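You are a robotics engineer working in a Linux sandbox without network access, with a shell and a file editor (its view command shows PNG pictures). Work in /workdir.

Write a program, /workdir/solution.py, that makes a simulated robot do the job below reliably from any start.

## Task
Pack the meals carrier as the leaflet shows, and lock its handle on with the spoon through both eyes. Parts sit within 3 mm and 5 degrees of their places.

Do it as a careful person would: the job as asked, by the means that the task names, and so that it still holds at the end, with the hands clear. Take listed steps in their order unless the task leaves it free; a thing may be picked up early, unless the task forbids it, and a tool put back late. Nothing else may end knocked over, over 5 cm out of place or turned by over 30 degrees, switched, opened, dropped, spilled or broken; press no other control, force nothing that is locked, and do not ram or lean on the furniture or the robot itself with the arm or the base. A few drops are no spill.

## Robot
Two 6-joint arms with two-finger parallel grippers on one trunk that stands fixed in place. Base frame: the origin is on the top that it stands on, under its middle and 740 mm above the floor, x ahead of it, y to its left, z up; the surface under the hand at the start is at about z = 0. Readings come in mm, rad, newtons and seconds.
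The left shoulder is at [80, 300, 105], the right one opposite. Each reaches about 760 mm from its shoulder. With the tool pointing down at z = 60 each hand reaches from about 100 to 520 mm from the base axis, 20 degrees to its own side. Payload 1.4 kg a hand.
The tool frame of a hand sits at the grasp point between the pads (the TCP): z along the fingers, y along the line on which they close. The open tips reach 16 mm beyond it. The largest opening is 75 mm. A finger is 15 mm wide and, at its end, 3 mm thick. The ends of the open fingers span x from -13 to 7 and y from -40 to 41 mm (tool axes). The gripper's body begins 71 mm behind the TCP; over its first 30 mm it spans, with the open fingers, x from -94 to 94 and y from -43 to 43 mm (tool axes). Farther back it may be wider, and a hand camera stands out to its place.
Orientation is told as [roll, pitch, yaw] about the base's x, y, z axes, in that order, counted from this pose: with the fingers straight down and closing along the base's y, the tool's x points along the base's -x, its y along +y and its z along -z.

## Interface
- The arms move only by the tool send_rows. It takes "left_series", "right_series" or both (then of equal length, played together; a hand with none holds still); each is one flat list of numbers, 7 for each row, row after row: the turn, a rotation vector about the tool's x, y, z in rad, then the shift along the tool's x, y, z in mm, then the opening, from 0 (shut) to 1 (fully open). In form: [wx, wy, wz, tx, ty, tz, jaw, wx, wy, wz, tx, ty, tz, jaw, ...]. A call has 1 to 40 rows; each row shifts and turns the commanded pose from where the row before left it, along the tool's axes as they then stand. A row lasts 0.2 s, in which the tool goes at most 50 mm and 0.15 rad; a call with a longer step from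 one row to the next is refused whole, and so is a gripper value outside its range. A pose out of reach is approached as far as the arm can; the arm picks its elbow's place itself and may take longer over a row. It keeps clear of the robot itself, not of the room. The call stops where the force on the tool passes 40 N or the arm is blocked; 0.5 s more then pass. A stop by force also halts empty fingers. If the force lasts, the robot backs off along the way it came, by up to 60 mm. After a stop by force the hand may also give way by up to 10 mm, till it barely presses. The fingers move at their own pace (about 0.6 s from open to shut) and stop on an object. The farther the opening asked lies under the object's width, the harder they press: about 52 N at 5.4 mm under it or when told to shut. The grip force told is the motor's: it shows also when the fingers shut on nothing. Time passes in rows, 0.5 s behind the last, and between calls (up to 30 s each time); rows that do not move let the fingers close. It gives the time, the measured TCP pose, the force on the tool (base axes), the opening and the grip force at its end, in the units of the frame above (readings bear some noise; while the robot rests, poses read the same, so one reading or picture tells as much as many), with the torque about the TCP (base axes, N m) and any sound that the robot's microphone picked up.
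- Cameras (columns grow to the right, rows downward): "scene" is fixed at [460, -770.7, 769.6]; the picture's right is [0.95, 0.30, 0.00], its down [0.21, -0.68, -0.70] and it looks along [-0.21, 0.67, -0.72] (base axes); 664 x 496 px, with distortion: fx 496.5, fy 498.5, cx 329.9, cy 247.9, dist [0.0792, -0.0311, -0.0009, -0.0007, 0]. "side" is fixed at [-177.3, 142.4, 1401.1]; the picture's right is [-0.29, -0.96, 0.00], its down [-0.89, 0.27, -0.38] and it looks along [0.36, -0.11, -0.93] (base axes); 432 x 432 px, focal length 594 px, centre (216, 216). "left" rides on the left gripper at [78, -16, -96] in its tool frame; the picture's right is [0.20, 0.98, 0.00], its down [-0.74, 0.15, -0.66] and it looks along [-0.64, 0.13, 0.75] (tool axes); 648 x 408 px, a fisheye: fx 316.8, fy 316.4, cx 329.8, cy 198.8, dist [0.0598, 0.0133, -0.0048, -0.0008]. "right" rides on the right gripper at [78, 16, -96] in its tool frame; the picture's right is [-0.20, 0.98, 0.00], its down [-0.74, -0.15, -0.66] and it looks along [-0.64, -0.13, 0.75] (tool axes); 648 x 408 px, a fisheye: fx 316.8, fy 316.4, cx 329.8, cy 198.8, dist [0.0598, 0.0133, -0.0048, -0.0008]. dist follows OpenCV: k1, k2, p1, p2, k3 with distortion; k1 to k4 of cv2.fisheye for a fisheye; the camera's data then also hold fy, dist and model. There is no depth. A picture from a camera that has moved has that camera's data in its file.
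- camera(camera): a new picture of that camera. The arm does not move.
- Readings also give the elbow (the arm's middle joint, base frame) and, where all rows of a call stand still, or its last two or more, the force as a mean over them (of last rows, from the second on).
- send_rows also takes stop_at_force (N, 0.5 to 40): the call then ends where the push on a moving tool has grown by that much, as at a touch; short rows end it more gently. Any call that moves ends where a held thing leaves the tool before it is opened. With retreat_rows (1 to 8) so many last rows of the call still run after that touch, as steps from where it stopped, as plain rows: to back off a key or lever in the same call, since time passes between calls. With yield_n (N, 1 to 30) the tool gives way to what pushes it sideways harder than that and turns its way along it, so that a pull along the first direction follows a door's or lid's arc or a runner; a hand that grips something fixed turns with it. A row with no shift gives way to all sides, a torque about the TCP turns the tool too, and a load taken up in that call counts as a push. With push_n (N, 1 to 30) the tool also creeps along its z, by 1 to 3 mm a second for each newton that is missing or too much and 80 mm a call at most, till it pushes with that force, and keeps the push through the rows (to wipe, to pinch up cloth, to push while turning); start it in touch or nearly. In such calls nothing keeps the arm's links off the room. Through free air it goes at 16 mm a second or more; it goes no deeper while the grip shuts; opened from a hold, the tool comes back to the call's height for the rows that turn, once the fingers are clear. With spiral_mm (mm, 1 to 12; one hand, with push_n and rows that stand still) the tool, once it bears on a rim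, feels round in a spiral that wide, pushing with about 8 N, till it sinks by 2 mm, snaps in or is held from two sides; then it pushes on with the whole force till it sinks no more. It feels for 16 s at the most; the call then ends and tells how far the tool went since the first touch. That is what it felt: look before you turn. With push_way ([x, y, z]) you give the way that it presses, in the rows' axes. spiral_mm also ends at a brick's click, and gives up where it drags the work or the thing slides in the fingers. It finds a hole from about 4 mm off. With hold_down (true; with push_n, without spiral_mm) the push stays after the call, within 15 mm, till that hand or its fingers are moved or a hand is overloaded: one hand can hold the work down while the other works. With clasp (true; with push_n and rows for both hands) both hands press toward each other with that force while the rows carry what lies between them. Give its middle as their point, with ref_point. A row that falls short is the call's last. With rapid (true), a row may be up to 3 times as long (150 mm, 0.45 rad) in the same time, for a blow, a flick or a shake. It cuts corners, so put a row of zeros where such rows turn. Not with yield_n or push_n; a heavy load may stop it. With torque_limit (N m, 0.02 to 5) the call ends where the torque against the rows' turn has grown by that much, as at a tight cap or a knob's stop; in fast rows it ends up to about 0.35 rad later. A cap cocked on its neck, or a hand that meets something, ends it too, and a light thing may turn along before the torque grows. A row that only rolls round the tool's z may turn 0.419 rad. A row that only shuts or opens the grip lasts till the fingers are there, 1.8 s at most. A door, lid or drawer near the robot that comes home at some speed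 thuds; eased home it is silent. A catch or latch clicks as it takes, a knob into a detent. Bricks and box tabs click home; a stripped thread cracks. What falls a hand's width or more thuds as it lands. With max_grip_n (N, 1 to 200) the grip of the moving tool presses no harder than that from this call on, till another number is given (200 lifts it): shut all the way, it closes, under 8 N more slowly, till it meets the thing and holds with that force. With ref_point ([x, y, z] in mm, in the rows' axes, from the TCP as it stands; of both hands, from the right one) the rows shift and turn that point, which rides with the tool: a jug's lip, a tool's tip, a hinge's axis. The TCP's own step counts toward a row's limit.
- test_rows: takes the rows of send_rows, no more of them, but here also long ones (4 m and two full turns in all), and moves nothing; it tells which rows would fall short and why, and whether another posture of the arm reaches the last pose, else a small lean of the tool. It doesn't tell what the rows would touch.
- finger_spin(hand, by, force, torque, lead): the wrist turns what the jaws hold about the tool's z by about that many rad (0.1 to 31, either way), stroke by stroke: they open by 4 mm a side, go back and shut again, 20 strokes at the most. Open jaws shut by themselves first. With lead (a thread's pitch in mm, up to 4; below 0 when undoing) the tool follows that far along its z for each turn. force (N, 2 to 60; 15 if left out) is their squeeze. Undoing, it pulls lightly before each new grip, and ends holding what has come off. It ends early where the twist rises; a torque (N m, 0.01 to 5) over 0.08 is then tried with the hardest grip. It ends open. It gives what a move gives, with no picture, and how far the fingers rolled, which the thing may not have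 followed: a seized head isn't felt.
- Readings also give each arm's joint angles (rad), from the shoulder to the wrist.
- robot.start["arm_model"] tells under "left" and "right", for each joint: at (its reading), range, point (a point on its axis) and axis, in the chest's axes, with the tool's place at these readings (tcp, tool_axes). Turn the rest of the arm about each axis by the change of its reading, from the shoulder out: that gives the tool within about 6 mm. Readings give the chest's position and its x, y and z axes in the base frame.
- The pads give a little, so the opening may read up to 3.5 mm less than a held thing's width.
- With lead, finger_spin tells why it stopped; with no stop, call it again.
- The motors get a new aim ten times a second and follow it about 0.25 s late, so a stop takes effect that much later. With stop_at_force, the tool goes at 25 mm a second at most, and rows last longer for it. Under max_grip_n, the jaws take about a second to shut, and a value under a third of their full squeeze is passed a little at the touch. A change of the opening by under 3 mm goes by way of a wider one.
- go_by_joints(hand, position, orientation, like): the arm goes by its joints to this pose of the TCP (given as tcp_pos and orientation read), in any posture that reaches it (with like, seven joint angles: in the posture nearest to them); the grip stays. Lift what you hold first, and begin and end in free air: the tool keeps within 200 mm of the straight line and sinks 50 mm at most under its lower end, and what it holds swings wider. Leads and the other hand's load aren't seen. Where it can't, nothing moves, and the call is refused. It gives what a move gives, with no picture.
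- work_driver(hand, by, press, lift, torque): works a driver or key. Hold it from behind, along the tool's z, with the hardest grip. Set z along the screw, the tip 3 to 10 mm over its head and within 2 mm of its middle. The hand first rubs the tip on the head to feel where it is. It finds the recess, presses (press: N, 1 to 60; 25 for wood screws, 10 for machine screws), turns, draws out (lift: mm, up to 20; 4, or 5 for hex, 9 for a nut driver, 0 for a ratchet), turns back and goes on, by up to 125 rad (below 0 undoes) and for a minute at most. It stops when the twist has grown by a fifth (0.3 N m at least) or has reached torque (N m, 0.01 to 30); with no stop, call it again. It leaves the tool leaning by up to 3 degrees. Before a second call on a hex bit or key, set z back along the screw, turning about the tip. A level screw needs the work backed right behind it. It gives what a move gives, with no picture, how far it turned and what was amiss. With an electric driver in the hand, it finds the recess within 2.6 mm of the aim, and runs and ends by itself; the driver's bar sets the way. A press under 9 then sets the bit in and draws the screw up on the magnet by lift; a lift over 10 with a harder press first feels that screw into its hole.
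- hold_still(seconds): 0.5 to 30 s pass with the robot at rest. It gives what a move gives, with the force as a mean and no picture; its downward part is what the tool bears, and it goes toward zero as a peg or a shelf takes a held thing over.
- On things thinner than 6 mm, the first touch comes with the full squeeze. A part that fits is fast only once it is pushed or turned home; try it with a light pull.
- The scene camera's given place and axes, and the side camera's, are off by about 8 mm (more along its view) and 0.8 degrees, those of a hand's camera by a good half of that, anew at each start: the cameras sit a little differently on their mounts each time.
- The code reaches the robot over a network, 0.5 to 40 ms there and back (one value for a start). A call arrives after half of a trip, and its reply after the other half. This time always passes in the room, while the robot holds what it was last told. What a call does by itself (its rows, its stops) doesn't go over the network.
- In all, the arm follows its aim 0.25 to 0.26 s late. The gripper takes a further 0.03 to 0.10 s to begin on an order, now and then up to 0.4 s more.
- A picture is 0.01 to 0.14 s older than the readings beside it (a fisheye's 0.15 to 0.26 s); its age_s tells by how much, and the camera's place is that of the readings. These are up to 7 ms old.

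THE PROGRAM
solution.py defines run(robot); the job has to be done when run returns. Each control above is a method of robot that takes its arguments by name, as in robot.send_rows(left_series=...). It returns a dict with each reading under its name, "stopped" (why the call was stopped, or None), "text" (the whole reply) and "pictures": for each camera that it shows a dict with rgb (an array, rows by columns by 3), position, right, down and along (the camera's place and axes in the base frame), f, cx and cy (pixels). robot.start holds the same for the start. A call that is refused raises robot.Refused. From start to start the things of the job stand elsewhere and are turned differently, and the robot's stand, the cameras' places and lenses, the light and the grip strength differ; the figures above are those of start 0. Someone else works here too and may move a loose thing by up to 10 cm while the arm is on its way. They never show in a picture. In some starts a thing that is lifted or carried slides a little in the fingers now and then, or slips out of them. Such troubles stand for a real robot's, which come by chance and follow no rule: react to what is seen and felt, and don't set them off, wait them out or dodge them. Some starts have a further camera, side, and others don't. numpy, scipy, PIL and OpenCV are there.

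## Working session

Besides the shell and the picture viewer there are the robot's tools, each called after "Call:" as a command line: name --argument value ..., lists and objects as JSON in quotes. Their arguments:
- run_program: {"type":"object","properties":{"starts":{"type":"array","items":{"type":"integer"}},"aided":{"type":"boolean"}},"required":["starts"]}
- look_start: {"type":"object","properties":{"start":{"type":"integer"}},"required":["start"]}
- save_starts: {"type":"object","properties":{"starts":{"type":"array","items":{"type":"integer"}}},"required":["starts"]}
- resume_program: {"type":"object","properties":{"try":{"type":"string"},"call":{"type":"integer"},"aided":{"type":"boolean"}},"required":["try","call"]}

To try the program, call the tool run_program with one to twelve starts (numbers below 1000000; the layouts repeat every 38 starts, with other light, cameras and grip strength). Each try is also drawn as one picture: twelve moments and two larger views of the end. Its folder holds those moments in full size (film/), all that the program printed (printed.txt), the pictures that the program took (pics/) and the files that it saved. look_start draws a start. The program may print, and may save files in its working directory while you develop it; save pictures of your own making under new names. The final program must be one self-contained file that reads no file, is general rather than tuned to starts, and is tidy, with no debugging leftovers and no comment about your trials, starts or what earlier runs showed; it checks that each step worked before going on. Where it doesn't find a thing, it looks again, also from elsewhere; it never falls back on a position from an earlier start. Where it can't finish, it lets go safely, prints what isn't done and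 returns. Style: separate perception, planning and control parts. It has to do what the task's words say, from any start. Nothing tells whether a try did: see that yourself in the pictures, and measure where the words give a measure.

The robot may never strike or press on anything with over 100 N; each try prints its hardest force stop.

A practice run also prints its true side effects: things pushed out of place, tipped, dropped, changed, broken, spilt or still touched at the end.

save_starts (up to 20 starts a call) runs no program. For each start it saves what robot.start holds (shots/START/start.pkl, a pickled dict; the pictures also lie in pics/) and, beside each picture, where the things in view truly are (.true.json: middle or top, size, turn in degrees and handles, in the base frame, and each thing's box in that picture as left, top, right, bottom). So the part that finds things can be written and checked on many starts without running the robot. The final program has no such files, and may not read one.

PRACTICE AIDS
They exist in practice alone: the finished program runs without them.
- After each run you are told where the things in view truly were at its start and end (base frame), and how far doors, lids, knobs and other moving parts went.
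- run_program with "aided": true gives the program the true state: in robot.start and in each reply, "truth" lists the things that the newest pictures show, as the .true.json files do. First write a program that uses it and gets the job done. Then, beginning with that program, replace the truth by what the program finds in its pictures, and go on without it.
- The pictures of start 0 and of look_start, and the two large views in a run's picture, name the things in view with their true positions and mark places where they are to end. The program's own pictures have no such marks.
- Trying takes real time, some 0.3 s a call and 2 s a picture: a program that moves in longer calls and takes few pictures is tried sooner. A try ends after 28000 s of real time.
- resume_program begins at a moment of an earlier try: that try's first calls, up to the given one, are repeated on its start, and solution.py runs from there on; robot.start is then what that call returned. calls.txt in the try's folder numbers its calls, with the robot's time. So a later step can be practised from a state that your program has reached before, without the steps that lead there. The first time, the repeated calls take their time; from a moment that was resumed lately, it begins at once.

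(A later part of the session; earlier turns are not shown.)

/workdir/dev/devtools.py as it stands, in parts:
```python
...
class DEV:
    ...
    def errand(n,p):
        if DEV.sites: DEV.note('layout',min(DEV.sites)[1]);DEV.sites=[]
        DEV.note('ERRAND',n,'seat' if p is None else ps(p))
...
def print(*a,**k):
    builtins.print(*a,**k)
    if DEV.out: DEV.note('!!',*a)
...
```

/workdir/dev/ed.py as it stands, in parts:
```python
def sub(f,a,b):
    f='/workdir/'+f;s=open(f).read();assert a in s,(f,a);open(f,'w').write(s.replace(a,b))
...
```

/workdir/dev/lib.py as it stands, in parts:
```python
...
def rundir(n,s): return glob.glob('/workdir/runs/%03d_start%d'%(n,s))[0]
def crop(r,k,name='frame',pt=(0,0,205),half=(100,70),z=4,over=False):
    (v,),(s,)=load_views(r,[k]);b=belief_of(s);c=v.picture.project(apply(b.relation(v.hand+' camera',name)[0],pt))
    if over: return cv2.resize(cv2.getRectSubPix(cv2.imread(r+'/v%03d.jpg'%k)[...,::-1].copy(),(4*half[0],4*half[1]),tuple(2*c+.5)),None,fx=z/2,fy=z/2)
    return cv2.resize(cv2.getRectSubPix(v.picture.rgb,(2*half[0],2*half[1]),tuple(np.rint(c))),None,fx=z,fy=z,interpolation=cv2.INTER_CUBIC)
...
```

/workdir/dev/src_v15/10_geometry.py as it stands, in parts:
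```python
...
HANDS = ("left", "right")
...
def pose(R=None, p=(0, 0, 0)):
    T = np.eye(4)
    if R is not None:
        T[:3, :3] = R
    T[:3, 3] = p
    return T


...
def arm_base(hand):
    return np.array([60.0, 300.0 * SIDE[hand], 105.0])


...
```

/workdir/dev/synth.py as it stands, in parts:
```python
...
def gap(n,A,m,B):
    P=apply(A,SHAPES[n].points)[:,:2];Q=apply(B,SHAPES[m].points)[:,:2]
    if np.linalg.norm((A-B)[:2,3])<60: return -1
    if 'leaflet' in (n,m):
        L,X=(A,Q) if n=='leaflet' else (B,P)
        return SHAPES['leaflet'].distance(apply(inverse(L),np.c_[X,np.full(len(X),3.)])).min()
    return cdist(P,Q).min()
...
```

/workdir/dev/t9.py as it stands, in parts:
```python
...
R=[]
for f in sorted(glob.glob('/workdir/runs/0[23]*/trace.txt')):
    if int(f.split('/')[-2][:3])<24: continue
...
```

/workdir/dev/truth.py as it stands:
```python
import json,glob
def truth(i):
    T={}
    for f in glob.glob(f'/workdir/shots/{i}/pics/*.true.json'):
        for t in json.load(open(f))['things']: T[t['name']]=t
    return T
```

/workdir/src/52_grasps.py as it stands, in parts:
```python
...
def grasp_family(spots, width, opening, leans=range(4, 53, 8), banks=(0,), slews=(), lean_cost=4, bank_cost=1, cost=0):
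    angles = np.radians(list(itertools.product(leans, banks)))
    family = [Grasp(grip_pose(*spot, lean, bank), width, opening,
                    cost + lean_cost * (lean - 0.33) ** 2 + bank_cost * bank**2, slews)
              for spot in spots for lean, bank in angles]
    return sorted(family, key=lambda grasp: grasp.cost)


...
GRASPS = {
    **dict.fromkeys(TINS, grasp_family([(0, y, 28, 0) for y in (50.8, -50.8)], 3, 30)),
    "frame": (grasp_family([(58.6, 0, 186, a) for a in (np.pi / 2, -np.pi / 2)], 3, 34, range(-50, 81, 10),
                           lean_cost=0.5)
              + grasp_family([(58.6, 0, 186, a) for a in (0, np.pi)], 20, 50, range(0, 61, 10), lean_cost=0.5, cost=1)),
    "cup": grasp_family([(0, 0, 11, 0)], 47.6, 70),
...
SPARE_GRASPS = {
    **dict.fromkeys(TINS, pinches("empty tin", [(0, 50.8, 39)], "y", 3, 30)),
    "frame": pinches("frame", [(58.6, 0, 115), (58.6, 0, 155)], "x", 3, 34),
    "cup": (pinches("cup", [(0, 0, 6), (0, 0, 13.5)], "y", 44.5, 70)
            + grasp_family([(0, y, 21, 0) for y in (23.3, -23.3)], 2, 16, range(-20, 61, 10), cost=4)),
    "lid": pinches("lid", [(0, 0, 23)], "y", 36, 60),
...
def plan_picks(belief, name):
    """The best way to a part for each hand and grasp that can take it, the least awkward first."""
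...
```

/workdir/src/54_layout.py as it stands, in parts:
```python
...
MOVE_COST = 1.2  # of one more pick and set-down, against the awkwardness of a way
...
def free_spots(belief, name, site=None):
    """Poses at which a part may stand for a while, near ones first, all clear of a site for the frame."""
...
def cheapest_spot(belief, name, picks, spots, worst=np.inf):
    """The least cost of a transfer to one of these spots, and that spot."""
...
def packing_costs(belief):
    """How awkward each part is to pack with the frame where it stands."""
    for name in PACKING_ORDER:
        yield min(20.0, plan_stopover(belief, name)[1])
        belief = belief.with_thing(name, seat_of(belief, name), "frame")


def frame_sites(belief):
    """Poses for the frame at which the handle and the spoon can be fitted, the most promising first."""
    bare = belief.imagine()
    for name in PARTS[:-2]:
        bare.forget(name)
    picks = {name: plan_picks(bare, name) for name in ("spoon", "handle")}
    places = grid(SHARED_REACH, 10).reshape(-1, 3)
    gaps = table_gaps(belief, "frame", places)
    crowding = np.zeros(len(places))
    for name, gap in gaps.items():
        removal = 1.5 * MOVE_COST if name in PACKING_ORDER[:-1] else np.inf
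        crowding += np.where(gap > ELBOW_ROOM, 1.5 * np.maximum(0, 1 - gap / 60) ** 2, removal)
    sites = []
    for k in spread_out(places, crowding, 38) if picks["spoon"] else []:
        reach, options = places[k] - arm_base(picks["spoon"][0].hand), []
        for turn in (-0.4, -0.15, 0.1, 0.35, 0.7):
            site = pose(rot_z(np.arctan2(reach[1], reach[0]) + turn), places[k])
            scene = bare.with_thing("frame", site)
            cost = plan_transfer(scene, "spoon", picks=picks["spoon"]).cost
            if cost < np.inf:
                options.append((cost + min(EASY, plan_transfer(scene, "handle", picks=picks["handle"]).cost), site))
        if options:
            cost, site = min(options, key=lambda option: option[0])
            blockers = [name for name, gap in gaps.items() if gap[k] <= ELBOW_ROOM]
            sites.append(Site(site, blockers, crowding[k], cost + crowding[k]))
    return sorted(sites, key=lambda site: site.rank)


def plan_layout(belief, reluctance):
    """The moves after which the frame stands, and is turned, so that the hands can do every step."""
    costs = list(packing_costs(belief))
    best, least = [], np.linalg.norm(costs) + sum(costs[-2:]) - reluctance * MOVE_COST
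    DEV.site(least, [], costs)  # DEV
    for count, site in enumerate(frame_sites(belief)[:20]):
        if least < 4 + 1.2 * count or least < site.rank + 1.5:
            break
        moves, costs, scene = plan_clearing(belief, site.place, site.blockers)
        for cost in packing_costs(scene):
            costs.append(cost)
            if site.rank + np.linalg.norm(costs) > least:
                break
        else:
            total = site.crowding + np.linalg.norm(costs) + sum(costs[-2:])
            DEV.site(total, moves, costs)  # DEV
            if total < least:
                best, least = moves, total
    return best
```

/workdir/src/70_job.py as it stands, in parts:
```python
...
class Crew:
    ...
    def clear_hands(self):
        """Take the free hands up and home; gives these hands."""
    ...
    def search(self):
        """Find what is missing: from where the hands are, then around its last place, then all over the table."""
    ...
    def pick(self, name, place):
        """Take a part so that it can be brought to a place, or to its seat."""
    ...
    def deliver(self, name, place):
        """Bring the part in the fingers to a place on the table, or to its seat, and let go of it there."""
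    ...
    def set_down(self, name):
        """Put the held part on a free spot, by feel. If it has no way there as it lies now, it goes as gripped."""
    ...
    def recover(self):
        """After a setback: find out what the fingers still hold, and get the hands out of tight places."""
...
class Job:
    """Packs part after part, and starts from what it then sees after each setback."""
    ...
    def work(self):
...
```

```bash
cd /workdir && sed -n 95,270p src/20_models.py
```

```text
def flat_polyline(corners, z, counts):
    return polyline([(x, y, z) for x, y in corners], counts)


def twice(edges):
    """The edges and their copy after half a turn."""
    return np.vstack([edges, edges * (-1, -1, 1, -1, -1, 1)])


def rods(edges, offsets):
    """Edges that are seen so far to the side of these lines, as the outline of something round is."""
    return np.vstack([np.c_[edges, np.full(len(edges), offset)] for offset in offsets])


def rod_outline(points, tangents, offsets, eye):
    return points + offsets * unit(np.cross(tangents, eye - points))


TIN_RADIUS, TIN_BORE, TIN_HEIGHT, TIN_FOOT = 52.0, 49.65, 47.0, 5.5
TIN_FLOOR, FOOD_LEVEL, PICKLE_LEVEL = 5.0, 25.0, 20.0
STRAP_INSIDE, STRAP_OUTSIDE, STRAP_TOP = 57.1, 60.1, 221.0
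EYE_BOTTOM, EYE_TOP = 202.0, 208.0
SPOON_TIP, SPOON_BOWL, SPOON_BOTTOM, SPOON_TOP = -104.0, 83.0, 24.0, 26.4
SPOON_LYING = pose(rot_y(-0.021), (0, 0, -21.8))  # on the bare table; its own axes are those of its rest


def tin_shape(level):
    edges = [circle(TIN_RADIUS, TIN_HEIGHT, 72), circle(TIN_BORE, TIN_HEIGHT, 72), circle(TIN_RADIUS, TIN_FOOT, 36)]
    return Shape(edges, [Tube(TIN_RADIUS, TIN_FOOT, TIN_HEIGHT, TIN_BORE), Tube(TIN_BORE, 0, level)], TIN_RADIUS)


def cup_shape():
    return Shape([circle(23.8, 27, 52), circle(22.9, 27, 52)],
                 [Tube(23.8, 19, 27, 22.9), Tube(22, 8, PICKLE_LEVEL), Tube(20, 0, 8)], 24,
                 fallen=[rods(circle(20, 0, 40), [0])])


def frame_shape():
    edges, solids = [circle(56, 9.5, 72), circle(50.6, 9.5, 48)], [Tube(56, 0, 9.5, 50.6), Tube(56, 0, 4)]
    strap = [(-10, 10), (-10, 213), (-5, STRAP_TOP), (5, STRAP_TOP), (10, 213), (10, 10)]
    eye = [(-6.2, EYE_BOTTOM), (6.2, EYE_BOTTOM), (6.2, EYE_TOP), (-6.2, EYE_TOP)]
    for x in (STRAP_INSIDE, STRAP_OUTSIDE):
        edges.append(twice(polyline([(x, y, z) for y, z in strap], (24, 3, 3, 3, 24))))
        edges.append(twice(polyline([(x, y, z) for y, z in eye], (4, 2, 4, 2))))
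    for xs in ((STRAP_INSIDE, STRAP_OUTSIDE), (-STRAP_INSIDE, -STRAP_OUTSIDE)):
        solids += [Box(xs, (-10, 10), (0, EYE_BOTTOM)), Box(xs, (-6.2, 6.2), (EYE_TOP, STRAP_TOP)),
                   Box(xs, (-10, -6.2), (0, 213)), Box(xs, (6.2, 10), (0, 213))]
    return Shape(edges, solids, 61, np.pi, [rods(circle(56, 0, 72), [0])])


def handle_shape():
    plate = [(10, -38), (10, -16), (70, -16), (70, 16), (10, 16), (10, 38), (-10, 38)]
    slot = [(55.45, -11.4), (61.6, -11.4), (61.6, 11.4), (55.45, 11.4)]
    edges = [twice(flat_polyline(plate, 3, (5, 14, 8, 14, 5, 4))), twice(flat_polyline(slot, 3, (2, 5, 2, 5)))]
    solids = [Box((-70, 70), (-16, 16), (0, 3)), Box((-10, 10), (-38, 38), (0, 3)), Box((-3, 3), (-35, 35), (48, 56)),
              Box((-2, 2), (31, 35), (0, 52)), Box((-2, 2), (-35, -31), (0, 52)),
              Hull([(x, y, 52 + z) for x, z in circle(8, 0, 8)[:, :2] for y in (-23, 23)])]
    fallen = [rods(twice(flat_polyline(plate, 0, (4, 10, 6, 10, 4, 3))), [0]),
              rods(twice(polyline([(0, 33, 5), (0, 33, 42)], [16])), (-2.6, 2.6)),
              rods(polyline([(0, -22, 52), (0, 22, 52)], [24]), (-7.9, 7.9))]
    return Shape(edges, solids, 72, np.pi, fallen)


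def spoon_shape():
    shank = [(60, 4.5), (-94, 4.5), (SPOON_TIP, 1.8), (SPOON_TIP, -1.8), (-94, -4.5), (60, -4.5)]
    zs = (SPOON_BOTTOM, SPOON_TOP)
    edges = [flat_polyline(shank, z, (24, 3, 2, 3, 24)) for z in zs]
    edges += [polyline([(SPOON_TIP, y, z) for z in zs], [2]) for y in (-1.8, 1.8)]
    edges.append(ellipse(SPOON_BOWL, 21, 14.5, 26.6, np.linspace(-2.75, 2.75, 52)))
    solids = [Hull([(x, y, z) for x, y in shank for z in zs]), Box((64, 102), (-13, 13), zs)]
    return Shape(edges, solids, 104, 2 * np.pi)


def rest_shape():
    top = flat_polyline([(47, -20), (57, -20), (57, 20), (47, 20)], SPOON_BOTTOM, (3, 8, 3, 8))
    base = flat_polyline([(60, -20), (60, 20), (-60, 20)], 5, (8, 24))
    solids = [Box((-60, 60), (-20, 20), (0, 5)), Box((47, 57), (-20, 20), (0, SPOON_BOTTOM)),
              Box((-57, -47), (-20, 20), (0, SPOON_BOTTOM))]
    return Shape([twice(top), twice(base)], solids, 64, np.pi)


def leaflet_shape():
    face = [(-210.4, -96, 5), (210.4, -96, 5), (210.4, 54, 266), (-210.4, 54, 266)]
    stand = [(x, y, 0) for x in (-210.4, 210.4) for y in (-96, 96)]
    return Shape([polyline(face, (50, 40, 50, 40))], [Hull(face + stand)], 232, 2 * np.pi)


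SHAPES = {
    "frame": frame_shape(),
    "rice tin": tin_shape(FOOD_LEVEL),
    "dal tin": tin_shape(FOOD_LEVEL),
    "curry tin": tin_shape(FOOD_LEVEL),
    "empty tin": tin_shape(TIN_FLOOR),
    "cup": cup_shape(),
    "lid": Shape([circle(53.4, 7.5, 80), circle(18, 24, 28)], [Tube(53.4, 4, 7.5), Tube(18, 0, 24)], 54),
    "handle": handle_shape(),
    "spoon": spoon_shape(),
    "rest": rest_shape(),
    "leaflet": leaflet_shape(),
}
TINS = ("rice tin", "dal tin", "curry tin", "empty tin")
PACKING_ORDER = TINS + ("cup", "lid", "handle", "spoon")
PARTS = ("frame",) + PACKING_ORDER
WEIGHT = {"frame": 2.4, "rice tin": 2.2, "dal tin": 2.2, "curry tin": 2.2, "empty tin": 0.7,
          "cup": 0.5, "lid": 0.8, "handle": 0.7, "spoon": 0.3}  # N

STIFFNESS = 1000.0 * np.array([80, 80, 80, 10, 10, 10])  # of the joints, N mm / rad
MAST = Shape([circle(48, 45, 8)], [Tube(54, 0, 140), Tube(34, 0, 1500)], 54)
ARM_FOOT = Shape([circle(36, 68, 8)], [Box((-36, 36), (-100, 100), (0, 68))], 107)

# A finger in tool axes, y counted from its pad.
FINGER_OUTLINE = [(8.24, 19.1, -46.15), (8.36, 9.76, -24.15), (8.04, 6.06, -14.15), (8.16, 4.29, -4.15),
                  (8.21, 1.41, 11.35), (7.6, -1.17, 11.35), (-2.66, -1.25, 11.35), (-16.61, -1.15, -4.15),
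                  (-34.87, 0.16, -24.15), (-47.55, 1.0, -38.15)]
# Its cross-sections: z, back and front x, thickness.
FINGER_SECTIONS = np.array([(-66, -90, 10, 25), (-50, -88, 10, 24), (-44, -62, 9, 20), (-36, -47, 9, 16),
                            (-22, -35, 9, 11), (-10, -24, 8, 7), (0, -15, 8, 5), (7, -12, 8, 4), (14, -9, 8, 4)])
FINGER = Hull([(x, y, z) for z, back, front, thick in FINGER_SECTIONS
               for x in (back - 1, front + 1.5) for y in (-2.5, thick + 1)])
RAIL = Box((-96, 8), (-48, 48), (-88, -66))


def finger_edges():
    edges = polyline(FINGER_OUTLINE, (8, 4, 4, 5, 3, 4, 6, 6, 4)) + (0, FULL_GAP / 2, 0, 0, 0, 0)
    edges = np.vstack([edges, edges * (1, -1, 1, 1, -1, 1)])
    return edges[:, :3], edges[:, 3:]


def gripper_hides(points, eye, gap):
    """Which points, in tool axes, the fingers and their rail hide from an eye."""
    hidden = RAIL.hides(points, eye)
    for mirror in ((1, 1, 1), (1, -1, 1)):
        hidden |= FINGER.hides(points * mirror - (0, gap / 2, 0), eye * mirror - (0, gap / 2, 0))
    return hidden


def sag(hand, q, name, local):
    """How far the soft joints give under a part that has this pose in the tool's axes."""
    centre, weight = apply(tool_pose(hand, q) @ local, (0, 0, 20)), -WEIGHT[name] * UP
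    return np.r_[weight, np.cross(centre, weight)] @ joint_twists(hand, q) / STIFFNESS


def camera_mount(hand):
    s = SIDE[hand]
    axes = [[0.2029 * s, 0.9792, 0], [-0.7386, 0.1531 * s, -0.6565], [-0.6428, 0.1332 * s, 0.7544]]
    return pose(rot(rotvec(np.transpose(axes))), (78.2, -16.2 * s, -96.7))


# Balls are rows of x, y, z and radius.
FINGER_BALLS = np.array([(x, thick / 2, z, thick / 2) for z, back, front, thick in FINGER_SECTIONS
                         for x in np.linspace(back + thick / 2, front - thick / 2, 4)])
LINK_BALLS = (
    np.array([(0, 0, -60, 50), (20, 0, 0, 50)]),
    np.array([(0, 0, z, 36) for z in (55, 100, 145, 190)] + [(0, 0, 230, 44), (0, 0, 264, 48)]),
    np.array([(-50, 0, 40, 46)] + [(-60, 0, z, 36) for z in (80, 120, 160, 200)] + [(-60, 0, 245, 44)]),
    np.array([(-50, 0, 25, 34), (-45, 0, 74, 36), (-80, 0, 74, 36)]),
    np.array([(0, 0, 0, 38), (0, 0, 35, 33), (0, 0, 60, 32)]),
)
RAIL_BALLS = np.array([(x, y, -78, 9) for x in np.linspace(-87, -7, 7) for y in np.linspace(-36, 36, 6)])
CAMERA_BALLS = np.array([(86, -18, -106, 22)] + [(x, -0.18 * (x + 15), -111, 8) for x in range(-10, 70, 12)])


def moved_balls(T, balls):
    return np.concatenate([apply(T, balls[:, :3]), balls[:, 3:]], axis=1)


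def finger_balls(tool, gaps):
    balls = np.vstack([FINGER_BALLS + (0, gap / 2, 0, 0) for gap in gaps])
    return moved_balls(tool, np.vstack([balls, balls * (1, -1, 1, 1)]))


def palm_balls(hand, tool):
    return moved_balls(tool, np.vstack([RAIL_BALLS, CAMERA_BALLS * (1, SIDE[hand], 1, 1)]))
```

```bash
cd /workdir && export OMP_NUM_THREADS=1 OPENBLAS_NUM_THREADS=1 && python - <<'E'
exec(open('dev/ed.py').read())
f='src/54_layout.py'
sub(f,'''def frame_sites(belief):''','''def blindness(places):
    """The cost of having the frame so near an arm's foot that this arm can hardly watch the other one at work."""
    distances = cdist(np.atleast_2d(places)[:, :2], [arm_base(hand)[:2] for hand in HANDS]).min(1)
    return np.interp(distances, (160, 205, 255), (12, 1.2, 0))


def frame_sites(belief):''')
sub(f,'crowding = np.zeros(len(places))','crowding = blindness(places)')
sub(f,'''    costs = list(packing_costs(belief))
    best, least = [], np.linalg.norm(costs) + sum(costs[-2:]) - reluctance * MOVE_COST
''','''    costs, (crowding,) = list(packing_costs(belief)), blindness(belief.pose("frame")[:3, 3])
    best, least = [], crowding + np.linalg.norm(costs) + sum(costs[-2:]) - reluctance * MOVE_COST
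''')
E
cat > dev/exp.py <<'E'
def _run(robot):
    j=Job(robot);c,b=j.crew,j.belief
    GRASPS['cup']=[g for g in SPARE_GRASPS['cup'] if g.width<5];SPARE_GRASPS['cup']=[]
    for k in range(3):
        try:
            c.recover()
            if j.load: c.set_down('cup')
            if b.missing: c.search()
            spot=cheapest_spot(b,'cup',plan_picks(b,'cup'),free_spots(b,'cup')[2:])[1]
            DEV.errand('cup',spot);c.pick('cup',spot);print('gap',b.gap[b.parent['cup']]);c.deliver('cup',spot);print('OK');b.tried.clear()
        except Setback as e: print('Setback',e)
    c.recover();c.clear_hands()
E
python build.py dev dev/exp.py; (python dev/synth.py "range(0,30)" > dev/o1 2>&1 &)
```

```text
dev 2783 lines
```

Call:
run_program --starts '[243,245,246,250]' --aided true

```text
start 243: the program ran to its end; ended at 242 s after 151 calls; force stops 0; side effects: none; picture: runs/037_start243/film.png
truly, at the start (base frame, mm): carrier frame middle [189.0, 194.0, 110.0], turned -179.0 degrees; boiled rice tin middle [258.0, 351.0, 24.0], turned 84.0 degrees; dal tin middle [304.0, 13.0, 24.0], turned -74.0 degrees; chicken curry tin middle [177.0, 601.0, 24.0], turned 13.0 degrees; empty tin middle [173.0, -140.0, 24.0], turned 164.0 degrees; pickle cup middle [415.0, 167.0, 14.0], turned 82.0 degrees; carrier lid middle [529.0, 478.0, 12.0], turned -151.0 degrees; carrier handle middle [386.0, 345.0, 30.0], turned -84.0 degrees; locking spoon middle [444.0, -65.0, 24.0], turned -84.0 degrees; spoon rest middle [443.0, -63.0, 12.0], turned -84.0 degrees; leaflet middle [649.0, 156.0, 133.0], turned -99.0 degrees; dough roll middle [170.0, -540.0, 37.0], turned -90.0 degrees; steel saucer middle [170.0, -540.0, 6.0], turned -90.0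 degrees
truly, at the end (base frame, mm): carrier frame middle [189.0, 194.0, 110.0], turned -179.0 degrees; boiled rice tin middle [258.0, 351.0, 24.0], turned 84.0 degrees; dal tin middle [304.0, 13.0, 24.0], turned -74.0 degrees; chicken curry tin middle [177.0, 601.0, 24.0], turned 13.0 degrees; empty tin middle [173.0, -140.0, 24.0], turned 164.0 degrees; pickle cup middle [384.0, 88.0, 14.0], turned 84.0 degrees; carrier lid middle [529.0, 478.0, 12.0], turned -151.0 degrees; carrier handle middle [386.0, 345.0, 30.0], turned -84.0 degrees; locking spoon middle [444.0, -65.0, 24.0], turned -84.0 degrees; dough roll middle [170.0, -540.0, 37.0], turned -90.0 degrees; spoon rest middle [443.0, -63.0, 12.0], turned -84.0 degrees; leaflet middle [649.0, 156.0, 133.0], turned -99.0 degrees
Setback the cup does not show where it should be
Setback the fingers did not close on the cup
Setback the fingers did not close on the cup
END t=242 real 373 cpu 59 pics 40 calls 151

start 245: the program ran to its end; ended at 352 s after 156 calls; force stops 0; side effects: none; picture: runs/037_start245/film.png
truly, at the start (base frame, mm): carrier frame middle [306.0, 156.0, 110.0], turned -127.0 degrees; boiled rice tin middle [210.0, 336.0, 24.0], turned 4.0 degrees; dal tin middle [317.0, -2.0, 24.0], turned 91.0 degrees; chicken curry tin middle [179.0, 508.0, 24.0], turned 176.0 degrees; empty tin middle [155.0, -88.0, 24.0], turned 23.0 degrees; pickle cup middle [439.0, 226.0, 14.0], turned 66.0 degrees; carrier lid middle [563.0, 560.0, 12.0], turned -4.0 degrees; carrier handle middle [376.0, 383.0, 30.0], turned -114.0 degrees; locking spoon middle [438.0, -30.0, 24.0], turned -95.0 degrees; leaflet middle [601.0, 147.0, 133.0], turned -91.0 degrees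; spoon rest middle [438.0, -28.0, 12.0], turned -95.0 degrees; steel saucer middle [170.0, -540.0, 6.0], turned -90.0 degrees
truly, at the end (base frame, mm): carrier frame middle [306.0, 156.0, 110.0], turned -127.0 degrees; boiled rice tin middle [210.0, 336.0, 24.0], turned 4.0 degrees; dal tin middle [317.0, -2.0, 24.0], turned 91.0 degrees; chicken curry tin middle [179.0, 508.0, 24.0], turned 176.0 degrees; empty tin middle [155.0, -88.0, 24.0], turned 23.0 degrees; pickle cup middle [453.0, 232.0, 14.0], turned 68.0 degrees; carrier lid middle [563.0, 560.0, 12.0], turned -4.0 degrees; carrier handle middle [376.0, 383.0, 30.0], turned -114.0 degrees; locking spoon middle [438.0, -30.0, 24.0], turned -95.0 degrees; leaflet middle [601.0, 147.0, 133.0], turned -91.0 degrees; spoon rest middle [438.0, -28.0, 12.0], turned -95.0 degrees
Setback not found on the table: rice tin
Setback the fingers did not close on the cup
Setback the fingers did not close on the cup
END t=352 real 556 cpu 155 pics 50 calls 156

start 246: the program ran to its end; ended at 185 s after 118 calls; force stops 0; side effects: none; picture: runs/037_start246/film.png
truly, at the start (base frame, mm): carrier frame middle [219.0, -2.0, 110.0], turned 32.0 degrees; boiled rice tin middle [224.0, 165.0, 24.0], turned -94.0 degrees; dal tin middle [267.0, -205.0, 24.0], turned -136.0 degrees; chicken curry tin middle [266.0, 330.0, 24.0], turned -43.0 degrees; empty tin middle [355.0, -400.0, 24.0], turned -178.0 degrees; pickle cup middle [396.0, -140.0, 14.0], turned 117.0 degrees; carrier lid middle [445.0, 379.0, 12.0], turned 27.0 degrees; carrier handle middle [426.0, 54.0, 30.0], turned -136.0 degrees; locking spoon middle [486.0, -214.0, 24.0], turned -91.0 degrees; spoon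 rest middle [486.0, -212.0, 12.0], turned -91.0 degrees; leaflet middle [636.0, -2.0, 133.0], turned -90.0 degrees
truly, at the end (base frame, mm): carrier frame middle [219.0, -2.0, 110.0], turned 32.0 degrees; boiled rice tin middle [224.0, 165.0, 24.0], turned -94.0 degrees; dal tin middle [267.0, -205.0, 24.0], turned -136.0 degrees; chicken curry tin middle [266.0, 330.0, 24.0], turned -43.0 degrees; empty tin middle [355.0, -400.0, 24.0], turned -178.0 degrees; pickle cup middle [413.0, -132.0, 14.0], turned 116.0 degrees; carrier lid middle [445.0, 379.0, 12.0], turned 27.0 degrees; carrier handle middle [426.0, 54.0, 30.0], turned -136.0 degrees; locking spoon middle [486.0, -214.0, 24.0], turned -91.0 degrees; spoon rest middle [486.0, -212.0, 12.0], turned -91.0 degrees
Setback the fingers did not close on the cup
Setback the fingers did not close on the cup
Setback something is in the way of the right hand
END t=185 real 328 cpu 62 pics 32 calls 118

start 250: the program ran to its end; ended at 252 s after 160 calls; force stops 0; side effects: none; picture: runs/037_start250/film.png
truly, at the start (base frame, mm): carrier frame middle [281.0, 83.0, 110.0], turned -43.0 degrees; boiled rice tin middle [256.0, 244.0, 24.0], turned -75.0 degrees; dal tin middle [155.0, -108.0, 24.0], turned 69.0 degrees; chicken curry tin middle [240.0, 403.0, 24.0], turned -159.0 degrees; empty tin middle [211.0, -334.0, 24.0], turned 137.0 degrees; pickle cup middle [303.0, -202.0, 14.0], turned 40.0 degrees; carrier lid middle [460.0, 428.0, 12.0], turned 1.0 degrees; carrier handle middle [433.0, 264.0, 30.0], turned -69.0 degrees; locking spoon middle [441.0, -211.0, 24.0], turned -63.0 degrees; spoon rest middle [440.0, -209.0, 12.0], turned -63.0 degrees;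 leaflet middle [628.0, 6.0, 133.0], turned -92.0 degrees; dough roll middle [170.0, -640.0, 37.0], turned -90.0 degrees; steel saucer middle [170.0, -640.0, 6.0], turned -90.0 degrees
truly, at the end (base frame, mm): carrier frame middle [281.0, 83.0, 110.0], turned -43.0 degrees; boiled rice tin middle [256.0, 244.0, 24.0], turned -75.0 degrees; dal tin middle [155.0, -108.0, 24.0], turned 69.0 degrees; chicken curry tin middle [240.0, 403.0, 24.0], turned -159.0 degrees; empty tin middle [211.0, -334.0, 24.0], turned 137.0 degrees; pickle cup middle [313.0, -188.0, 14.0], turned 41.0 degrees; carrier lid middle [460.0, 428.0, 12.0], turned 1.0 degrees; carrier handle middle [433.0, 264.0, 30.0], turned -69.0 degrees; locking spoon middle [441.0, -211.0, 24.0], turned -63.0 degrees; spoon rest middle [440.0, -209.0, 12.0], turned -63.0 degrees
Setback the fingers did not close on the cup
Setback the fingers did not close on the cup
Setback the fingers did not close on the cup
END t=252 real 383 cpu 57 pics 42 calls 160
```

```bash
cd /workdir && export OMP_NUM_THREADS=1 OPENBLAS_NUM_THREADS=1 && cp dev/final_v15.py solution.py; grep -h -B5 " grip \|in the way" runs/037_start246/trace.txt runs/037_start250/trace.txt | cut -c1-150; python - <<'E'
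exec(open('/workdir/dev/lib.py').read())
import re
ims=[]
for st in (246,250):
    r=rundir(37,st);k=None
    for l in open(r+'/trace.txt'):
        m=re.search(r'#(\d+)',l)
        if m: k=int(m[1])
        if ' grip ' in l and len(ims)<4: ims.append(crop(r,k,'cup',(0,0,25),(70,60),4))
cv2.imwrite('dev/a.png',np.vstack([np.hstack(ims[:2]),np.hstack(ims[2:4])])[...,::-1])
E
cat dev/o1 | cut -c1-150; grep -n "rice\|FOUND\|!!" runs/037_start245/trace.txt | head -50 | cut -c1-160
```

```text
 135       step r 14 P [0. 0. 1.] miss [1.7 0.  5.3] turn 10 trim [-0.  0.  0.]
 136       step r 7 S [-0. -0. -1.] miss [-1.1 -0.3  1.6] turn 3 trim [-0.  0.  0.]
 137       step r 7 S [-0. -0. -1.] miss [-0.7 -1.4 -5.2] turn 9 trim [-0.  0.  0.]
 137    #21 r cup       n87 sup 0.74 z1.6 d 1.9/0.2 W[397.8 -140.0 -0.1 | 0.0 -0.0 y-0.0] 
 137   gate [-0.5  0.2  4.9] 6
 139 right grip 0.0
--
 171       step r 14 P [0.1 0.1 1. ] miss [1.5 1.2 7.2] turn 13 trim [-0.  0.  0.]
 172       step r 7 S [ 0. -0. -1.] miss [ 0.  -0.8  1.3] turn 3 trim [-0.  0.  0.]
 173       step r 7 S [ 0. -0. -1.] miss [-0.8 -0.3 -5.2] turn 3 trim [-0.  0.  0.]
 173    #31 r cup       n83 sup 0.76 z2.5 d 2.2/0.2 W[408.4 -136.2 -0.0 | 0.1 -0.0 y-0.0] 
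 173   gate [-1.2 -0.4  5.1] 3
 176 right grip 0.0
 177 !! Setback the fingers did not close on the cup
 178       step r 14 S [-0.1 -0.   1. ] miss [0.7 1.1 4.3] turn 5 trim [-0.  0.  0.]
 179       step r 14 S [-0.1 -0.   1. ] miss [ 0.6  1.7 10.5] turn 14 trim [0. 0. 0.]
 179 !! Setback something is in the way of the right hand
--
 144       step r 14 P [-0.  0.  1.] miss [1.6 2.  6.8] turn 9 trim [-0.  0.  0.]
 145       step r 7 S [-0. -0. -1.] miss [-1.6 -0.5  1.7] turn 9 trim [-0.  0.  0.]
 146       step r 7 S [-0. -0. -1.] miss [-1.7 -0.5 -4.8] turn 9 trim [-0.  0.  0.]
 146    #20 r cup       n81 sup 0.62 z2.1 d 2.5/0.1 W[303.8 -200.3 -0.1 | 0.1 -0.0 y-0.0] 
 146   gate [-0.4 -0.3  4.6] 7
 148 right grip 0.0
--
 200       step r 14 P [0. 0. 1.] miss [ 1.1 -0.4  4.9] turn 10 trim [-0.  0.  0.]
 201       step r 7 S [-0. -0. -1.] miss [-0.4  0.6  2.1] turn 2 trim [-0.  0.  0.]
 202       step r 7 S [-0. -0. -1.] miss [-0.3 -0.4 -4.4] turn 3 trim [0. 0. 0.]
 202    #32 r cup       n84 sup 0.75 z1.2 d 1.2/0.2 W[306.8 -191.1 -0.0 | 0.0 -0.0 y-0.0] 
 202   gate [-0.1 -0.6  4.3] 4
 205 right grip 0.0
--
 234       step r 14 P [ 0.  -0.1  1. ] miss [1.  0.6 4.1] turn 6 trim [-0.  0.  0.]
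 235       step r 7 S [-0.  0. -1.] miss [-0.1 -1.2  1.7] turn 1 trim [-0.  0.  0.]
 236       step r 7 S [-0.  0. -1.] miss [-0.4 -0.8 -4.8] turn 4 trim [-0.  0.  0.]
 236    #41 r cup       n80 sup 0.62 z0.7 d 0.5/0.1 W[308.0 -185.2 0.1 | 0.0 0.0 y-0.0] 
 236   gate [0.6 0.4 4.6] 4
 239 right grip 0.0
0 ok moves fram fr>0.3 ri2.1 da0.9 cu0.6 em0.1 cu3.0 li0.9 ha0.4 sp3.5 39s
1 ok moves fram fr>1.2 ri1.9 da1.5 cu1.2 em0.5 cu3.0 li0.5 ha0.4 sp0.6 34s
2 ok moves hand,fram,fram ha>0.2 fr>1.3 fr>0.2 ri1.1 da0.9 cu1.1 em0.5 cu>0.0 cu3.0 li1.0 ha0.8 sp1.7 75s
3 ok moves fram fr>0.9 ri1.2 da1.0 cu2.2 em0.4 cu>0.1 cu3.2 li0.6 ha0.9 sp3.9 145s
4 ok moves fram fr>1.3 ri1.1 da0.8 cu1.1 em0.5 cu3.3 li0.5 ha0.4 sp2.1 32s
5 ok moves hand,fram ha>0.1 fr>0.1 ri1.4 da1.3 cu1.4 em1.0 cu2.8 li0.5 ha0.4 sp1.4 51s
6 ok moves fram,fram fr>1.3 fr>0.5 ri2.2 da0.9 cu1.1 em0.2 cu3.5 li0.6 ha0.8 sp1.2 38s
7 ok moves fram fr>0.3 ri1.1 da0.9 cu1.3 em0.6 cu3.6 li0.6 ha0.7 sp1.9 37s
8 ok moves fram fr>0.4 ri1.1 da0.6 cu>1.5 cu1.2 em0.1 cu3.0 li0.6 ha0.6 sp3.7 43s
9 ok moves fram fr>2.1 ri1.9 da1.4 cu1.2 em0.5 cu3.0 li0.9 ha0.4 sp2.3 41s
10 ok moves hand,fram ha>0.0 fr>0.5 ri1.6 da1.6 cu1.4 em1.7 cu3.0 li0.6 ha0.3 sp1.0 46s
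11 ok moves fram fr>0.2 ri3.3 da0.9 cu1.4 em1.0 cu3.1 li1.0 ha0.6 sp1.8 42s
12 ok moves fram fr>0.3 ri1.4 da1.2 cu1.1 em0.9 cu3.1 li0.5 ha0.4 sp0.8 29s
27:  77   guess rice tin s0.54 (306,162) m0.00
28:  77   guess rice tin s0.52 (210,339) m0.00
29:  77   guess rice tin s0.37 (207,339) m0.52 t0.95 f-2.56/39
30:  77   guess rice tin s0.35 (306,123) m0.00
31:  77   guess rice tin s0.34 (273,153) m0.00
32:  77   guess rice tin s0.17 (408,-681) m0.00
47:  77   guess rice tin s0.50 (210,339) m0.00
48:  77   guess rice tin s0.36 (207,339) m0.53 t0.98 f-2.63/35
49:  77   guess rice tin s0.23 (540,492) m0.00 t0.80
50:  77   guess rice tin s0.18 (513,516) m0.00 t0.78
51:  77   guess rice tin s0.17 (186,-513) m0.00
52:  77   guess rice tin s0.16 (408,-681) m0.00
53: 143   guess rice tin s0.50 (210,339) m0.00
54: 143   guess rice tin s0.49 (210,339) m0.54 t0.98 f-2.46/82
55: 143   guess rice tin s0.28 (519,513) m0.00 t0.78
56: 143   guess rice tin s0.27 (174,-486) m0.00
57: 143   guess rice tin s0.23 (540,492) m0.00 t0.79
58: 143   guess rice tin s0.18 (513,516) m0.00 t0.76
59: 143   guess rice tin s0.50 (210,339) m0.00
60: 143   guess rice tin s0.49 (210,339) m0.54 t0.98 f-2.51/82
61: 143   guess rice tin s0.28 (519,513) m0.00 t0.79
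62: 143   guess rice tin s0.27 (174,-486) m0.00
63: 143   guess rice tin s0.23 (540,492) m0.00 t0.79
64: 143   guess rice tin s0.18 (513,516) m0.00 t0.77
146: 143   guess rice tin s0.48 (413,24) m0.00 t0.00 f-3.53/22
147: 143   guess rice tin s0.46 (208,339) m0.55 t0.98 f-2.19/99
148: 143   guess rice tin s0.46 (354,-682) m0.00
149: 143   guess rice tin s0.46 (411,-15) m0.00 t0.00 f-4.04/5
150: 143   guess rice tin s0.45 (529,235) m0.00
151: 143   guess rice tin s0.43 (417,-5) m0.00 t0.00 f-5.30/1
152: 143 FOUND frame(306,156,52)~1 dal t(316,-1,0)~1 curry(180,509,0)~3 empty(154,-86,0)~1 cup(439,226,0)~1 lid(565,559,0)~3 handl(377,383,65)~2 spoon(438,-30,-
153: 143 !! Setback not found on the table: rice tin
154: 264   guess rice tin s0.51 (210,345) m0.59 t0.97 f-2.54/31
155: 264   guess rice tin s0.49 (210,339) m0.59 t0.97 f-2.55/31
156: 264   guess rice tin s0.26 (162,-486) m0.00
157: 264   guess rice tin s0.23 (525,510) m0.00 t0.79
158: 264   guess rice tin s0.20 (489,522) m0.00
159: 264   guess rice tin s0.20 (72,-222) m0.00
160: 264   guess rice tin s0.51 (210,345) m0.59 t0.97 f-2.57/31
161: 264   guess rice tin s0.49 (210,339) m0.59 t0.97 f-2.59/31
162: 264   guess rice tin s0.26 (162,-486) m0.00
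163: 264   guess rice tin s0.23 (525,510) m0.00 t0.79
164: 264   guess rice tin s0.20 (489,522) m0.00
165: 264   guess rice tin s0.20 (72,-222) m0.00
182: 264    #23 r rice tin  n142 sup 0.75 z0.4 d 1.5/0.0 W[211.6 338.7 -0.0 | 0.0 -0.0 y-0.0] 
189: 264    #24 l rice tin  n160 sup 0.52 z1.8 d 0.9/0.0 W[211.7 337.1 -0.1 | 0.0 -0.1 y0.0] 
202: 264    #27 r rice tin  n162 sup 0.72 z1.0 d 0.3/0.0 W[211.5 336.8 -0.1 | 0.0 -0.1 y-0.0] 
208: 264    #28 l rice tin  n66 sup 0.52 z1.0 d 0.3/0.0 W[211.6 336.9 0.0 | 0.0 0.0 y-0.0] 
222: 264    #32 l rice tin  n41 sup 0.69 z0.7 d 0.2/0.0 W[211.4 336.9 -0.1 | -0.0 -0.0 y0.0] 
223: 264 FOUND frame(306,156,52)~1 rice (211,336,0)~2 dal t(317,-1,0)~1 curry(180,509,0)~2 empty(154,-86,0)~1 cup(439,226,0)~0 lid(565,559,0)~2 handl(377,383,65
```

View /workdir/dev/a.png

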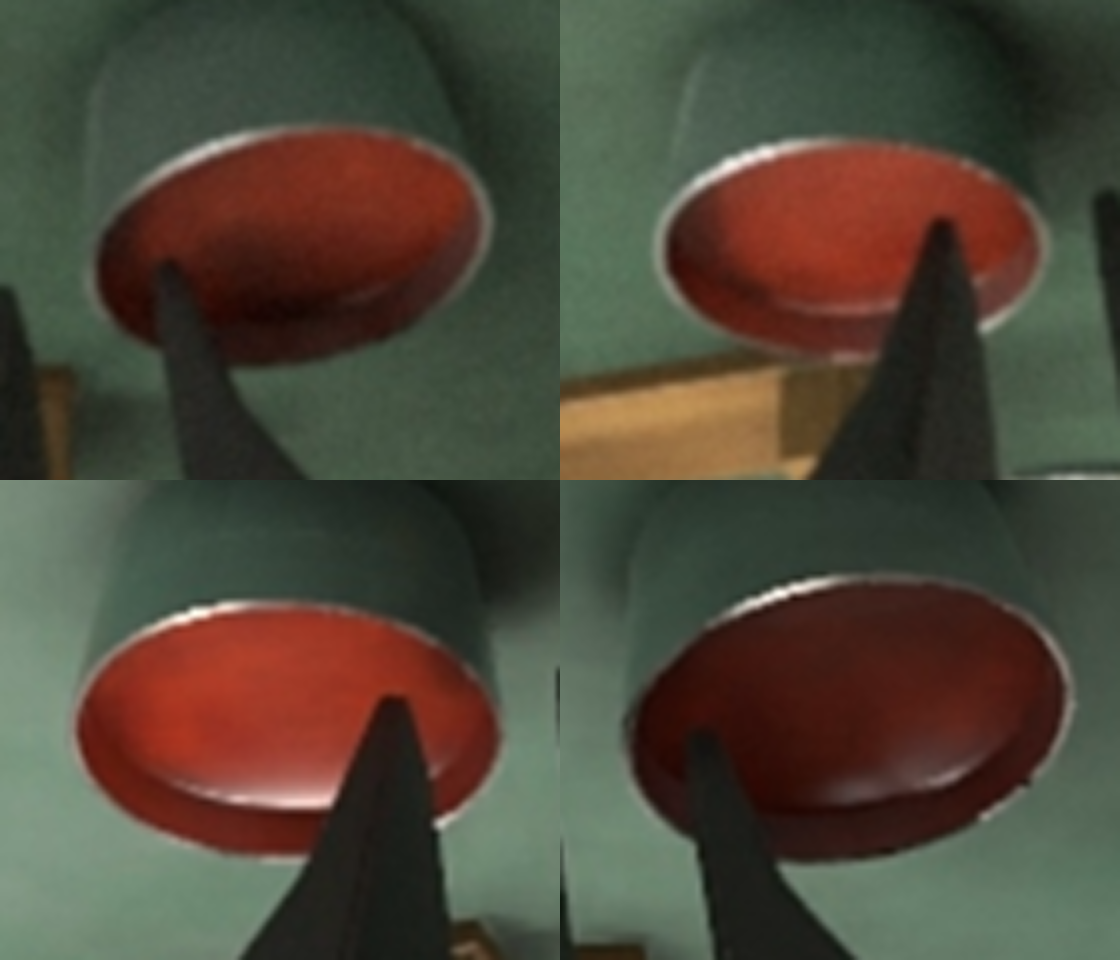

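```bash
cd /workdir && export OMP_NUM_THREADS=1 OPENBLAS_NUM_THREADS=1 && python - <<'E'
exec(open('dev/ed.py').read())
s=open('src/52_grasps.py').read()
if '(23.3, -23.3)' in s: sub('src/52_grasps.py',"grasp_family([(0, y, 21, 0) for y in (23.3, -23.3)], 2, 16, range(-20, 61, 10), cost=4))","grasp_family([(0, 0, 11, 0)], 47.6, 57, range(-30, 61, 10), cost=2))")
import glob,re,numpy as np
W={};G={}
for f in sorted(glob.glob('/workdir/runs/0[23]*/trace.txt')):
    if int(f.split('/')[-2][:3])<26: continue
    s=open(f).read()
    m=re.search(r' FOUND (.*) missing \[\]',s)
    if not m or '== ck0' not in s: continue
    P={a:(int(x),int(y)) for a,x,y in re.findall(r'([a-z][a-z ]{2,4})\((-?\d+),(-?\d+),',m[1])};best={}
    for n,x,y,me in re.findall(r'guess ([a-z ]+) s\S+ \((-?\d+),(-?\d+)\) m(\S+)',s[:m.start()]):
        d=np.hypot(int(x)-P[n[:5]][0],int(y)-P[n[:5]][1])
        if d>70: W.setdefault(n,[]).append((float(me),f.split('/')[-2][-7:],int(d)))
        else: best[n]=max(best.get(n,0),float(me))
    for n,v in best.items(): G.setdefault(n,[]).append(v)
for n in G: print(n,len(G[n]),np.sort(G[n])[:6],np.median(G[n]),'wrong',sorted(W.get(n,[]))[::-1][:4])
E
cat dev/o1 | cut -c1-150 | tail -18; grep -c "not found" runs/03[0-6]*/printed.txt | grep -v ":0"
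```

```text
dal tin 84 [0.68 0.69 0.7  0.72 0.72 0.72] 0.84 wrong [(0.0, 'tart297', 787), (0.0, 'tart297', 781), (0.0, 'tart297', 746), (0.0, 'tart297', 736)]
curry tin 84 [0.69 0.73 0.73 0.73 0.74 0.76] 0.85 wrong [(0.0, 'tart145', 715), (0.0, 'tart145', 712), (0.0, 'tart145', 712), (0.0, 'tart145', 709)]
cup 84 [0.72 0.73 0.74 0.74 0.76 0.76] 0.815 wrong [(0.47, 'tart172', 346), (0.43, 'tart169', 321), (0.0, 'tart172', 299), (0.0, 'tart172', 266)]
leaflet 84 [0.86 0.89 0.89 0.9  0.9  0.9 ] 0.93 wrong [(0.52, 'tart212', 141), (0.52, 'tart212', 72), (0.51, 'tart212', 75), (0.47, 'tart212', 180)]
handle 84 [0.74 0.77 0.83 0.83 0.83 0.83] 0.89 wrong []
rest 84 [0.62 0.64 0.65 0.65 0.65 0.66] 0.72 wrong [(0.62, 'tart185', 733), (0.58, 'tart237', 570), (0.58, 'tart233', 728), (0.57, 'tart237', 570)]
spoon 84 [0.64 0.74 0.8  0.81 0.81 0.81] 0.86 wrong [(0.58, 'tart169', 817), (0.57, 'tart191', 828), (0.54, 'tart230', 880), (0.53, 'tart234', 364)]
lid 84 [0.77 0.81 0.81 0.81 0.81 0.81] 0.87 wrong []
empty tin 84 [0.65 0.67 0.68 0.68 0.68 0.68] 0.775 wrong [(0.37, 'tart185', 313), (0.0, 'tart297', 666), (0.0, 'tart297', 545), (0.0, 'tart297', 506)]
rice tin 84 [0.56 0.57 0.57 0.58 0.58 0.59] 0.685 wrong [(0.65, 'tart153', 101), (0.63, 'tart239', 119), (0.57, 'tart297', 130), (0.35, 'tart107', 80)]
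frame 80 [0.72 0.72 0.74 0.74 0.74 0.75] 0.78 wrong [(0.81, 'tart183', 315), (0.8, 'tart297', 309), (0.79, 'tart107', 318), (0.73, 'tart145', 178)]
3 ok moves fram fr>0.9 ri1.2 da1.0 cu2.2 em0.4 cu>0.1 cu3.2 li0.6 ha0.9 sp3.9 145s
4 ok moves fram fr>1.3 ri1.1 da0.8 cu1.1 em0.5 cu3.3 li0.5 ha0.4 sp2.1 32s
5 ok moves hand,fram ha>0.1 fr>0.1 ri1.4 da1.3 cu1.4 em1.0 cu2.8 li0.5 ha0.4 sp1.4 51s
6 ok moves fram,fram fr>1.3 fr>0.5 ri2.2 da0.9 cu1.1 em0.2 cu3.5 li0.6 ha0.8 sp1.2 38s
7 ok moves fram fr>0.3 ri1.1 da0.9 cu1.3 em0.6 cu3.6 li0.6 ha0.7 sp1.9 37s
8 ok moves fram fr>0.4 ri1.1 da0.6 cu>1.5 cu1.2 em0.1 cu3.0 li0.6 ha0.6 sp3.7 43s
9 ok moves fram fr>2.1 ri1.9 da1.4 cu1.2 em0.5 cu3.0 li0.9 ha0.4 sp2.3 41s
10 ok moves hand,fram ha>0.0 fr>0.5 ri1.6 da1.6 cu1.4 em1.7 cu3.0 li0.6 ha0.3 sp1.0 46s
11 ok moves fram fr>0.2 ri3.3 da0.9 cu1.4 em1.0 cu3.1 li1.0 ha0.6 sp1.8 42s
12 ok moves fram fr>0.3 ri1.4 da1.2 cu1.1 em0.9 cu3.1 li0.5 ha0.4 sp0.8 29s
13 ok moves fram fr>0.3 ri1.2 da0.7 cu1.0 em0.1 cu3.2 li0.6 ha0.8 sp2.1 34s
14 ok moves fram fr>1.2 ri1.1 da0.9 cu1.0 em0.4 cu4.4 li0.5 ha0.6 sp2.7 40s
15 ok moves fram fr>0.5 ri1.1 da0.5 cu1.1 em0.1 cu3.2 li0.5 ha0.6 sp3.1 40s
16 ok moves fram,fram fr>0.5 fr>0.3 ri0.9 da1.1 cu1.2 em2.2 cu2.8 li0.9 ha0.5 sp1.0 24s
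17 ok moves fram fr>0.1 ri2.4 da0.8 cu1.4 em0.7 cu3.4 li0.8 ha0.5 sp1.8 39s
18 ok moves fram fr>0.1 ri1.5 da0.7 cu1.1 em0.1 cu3.7 li0.5 ha0.5 sp1.1 30s
19 ok moves fram fr>0.0 ri1.7 da0.9 cu1.1 em0.4 cu3.7 li0.3 ha0.8 sp1.4 38s
20 ok moves fram fr>0.3 ri1.9 da0.9 cu0.7 em0.8 cu3.0 li0.9 ha0.5 sp0.8 34s
runs/035_start242/printed.txt:1
```

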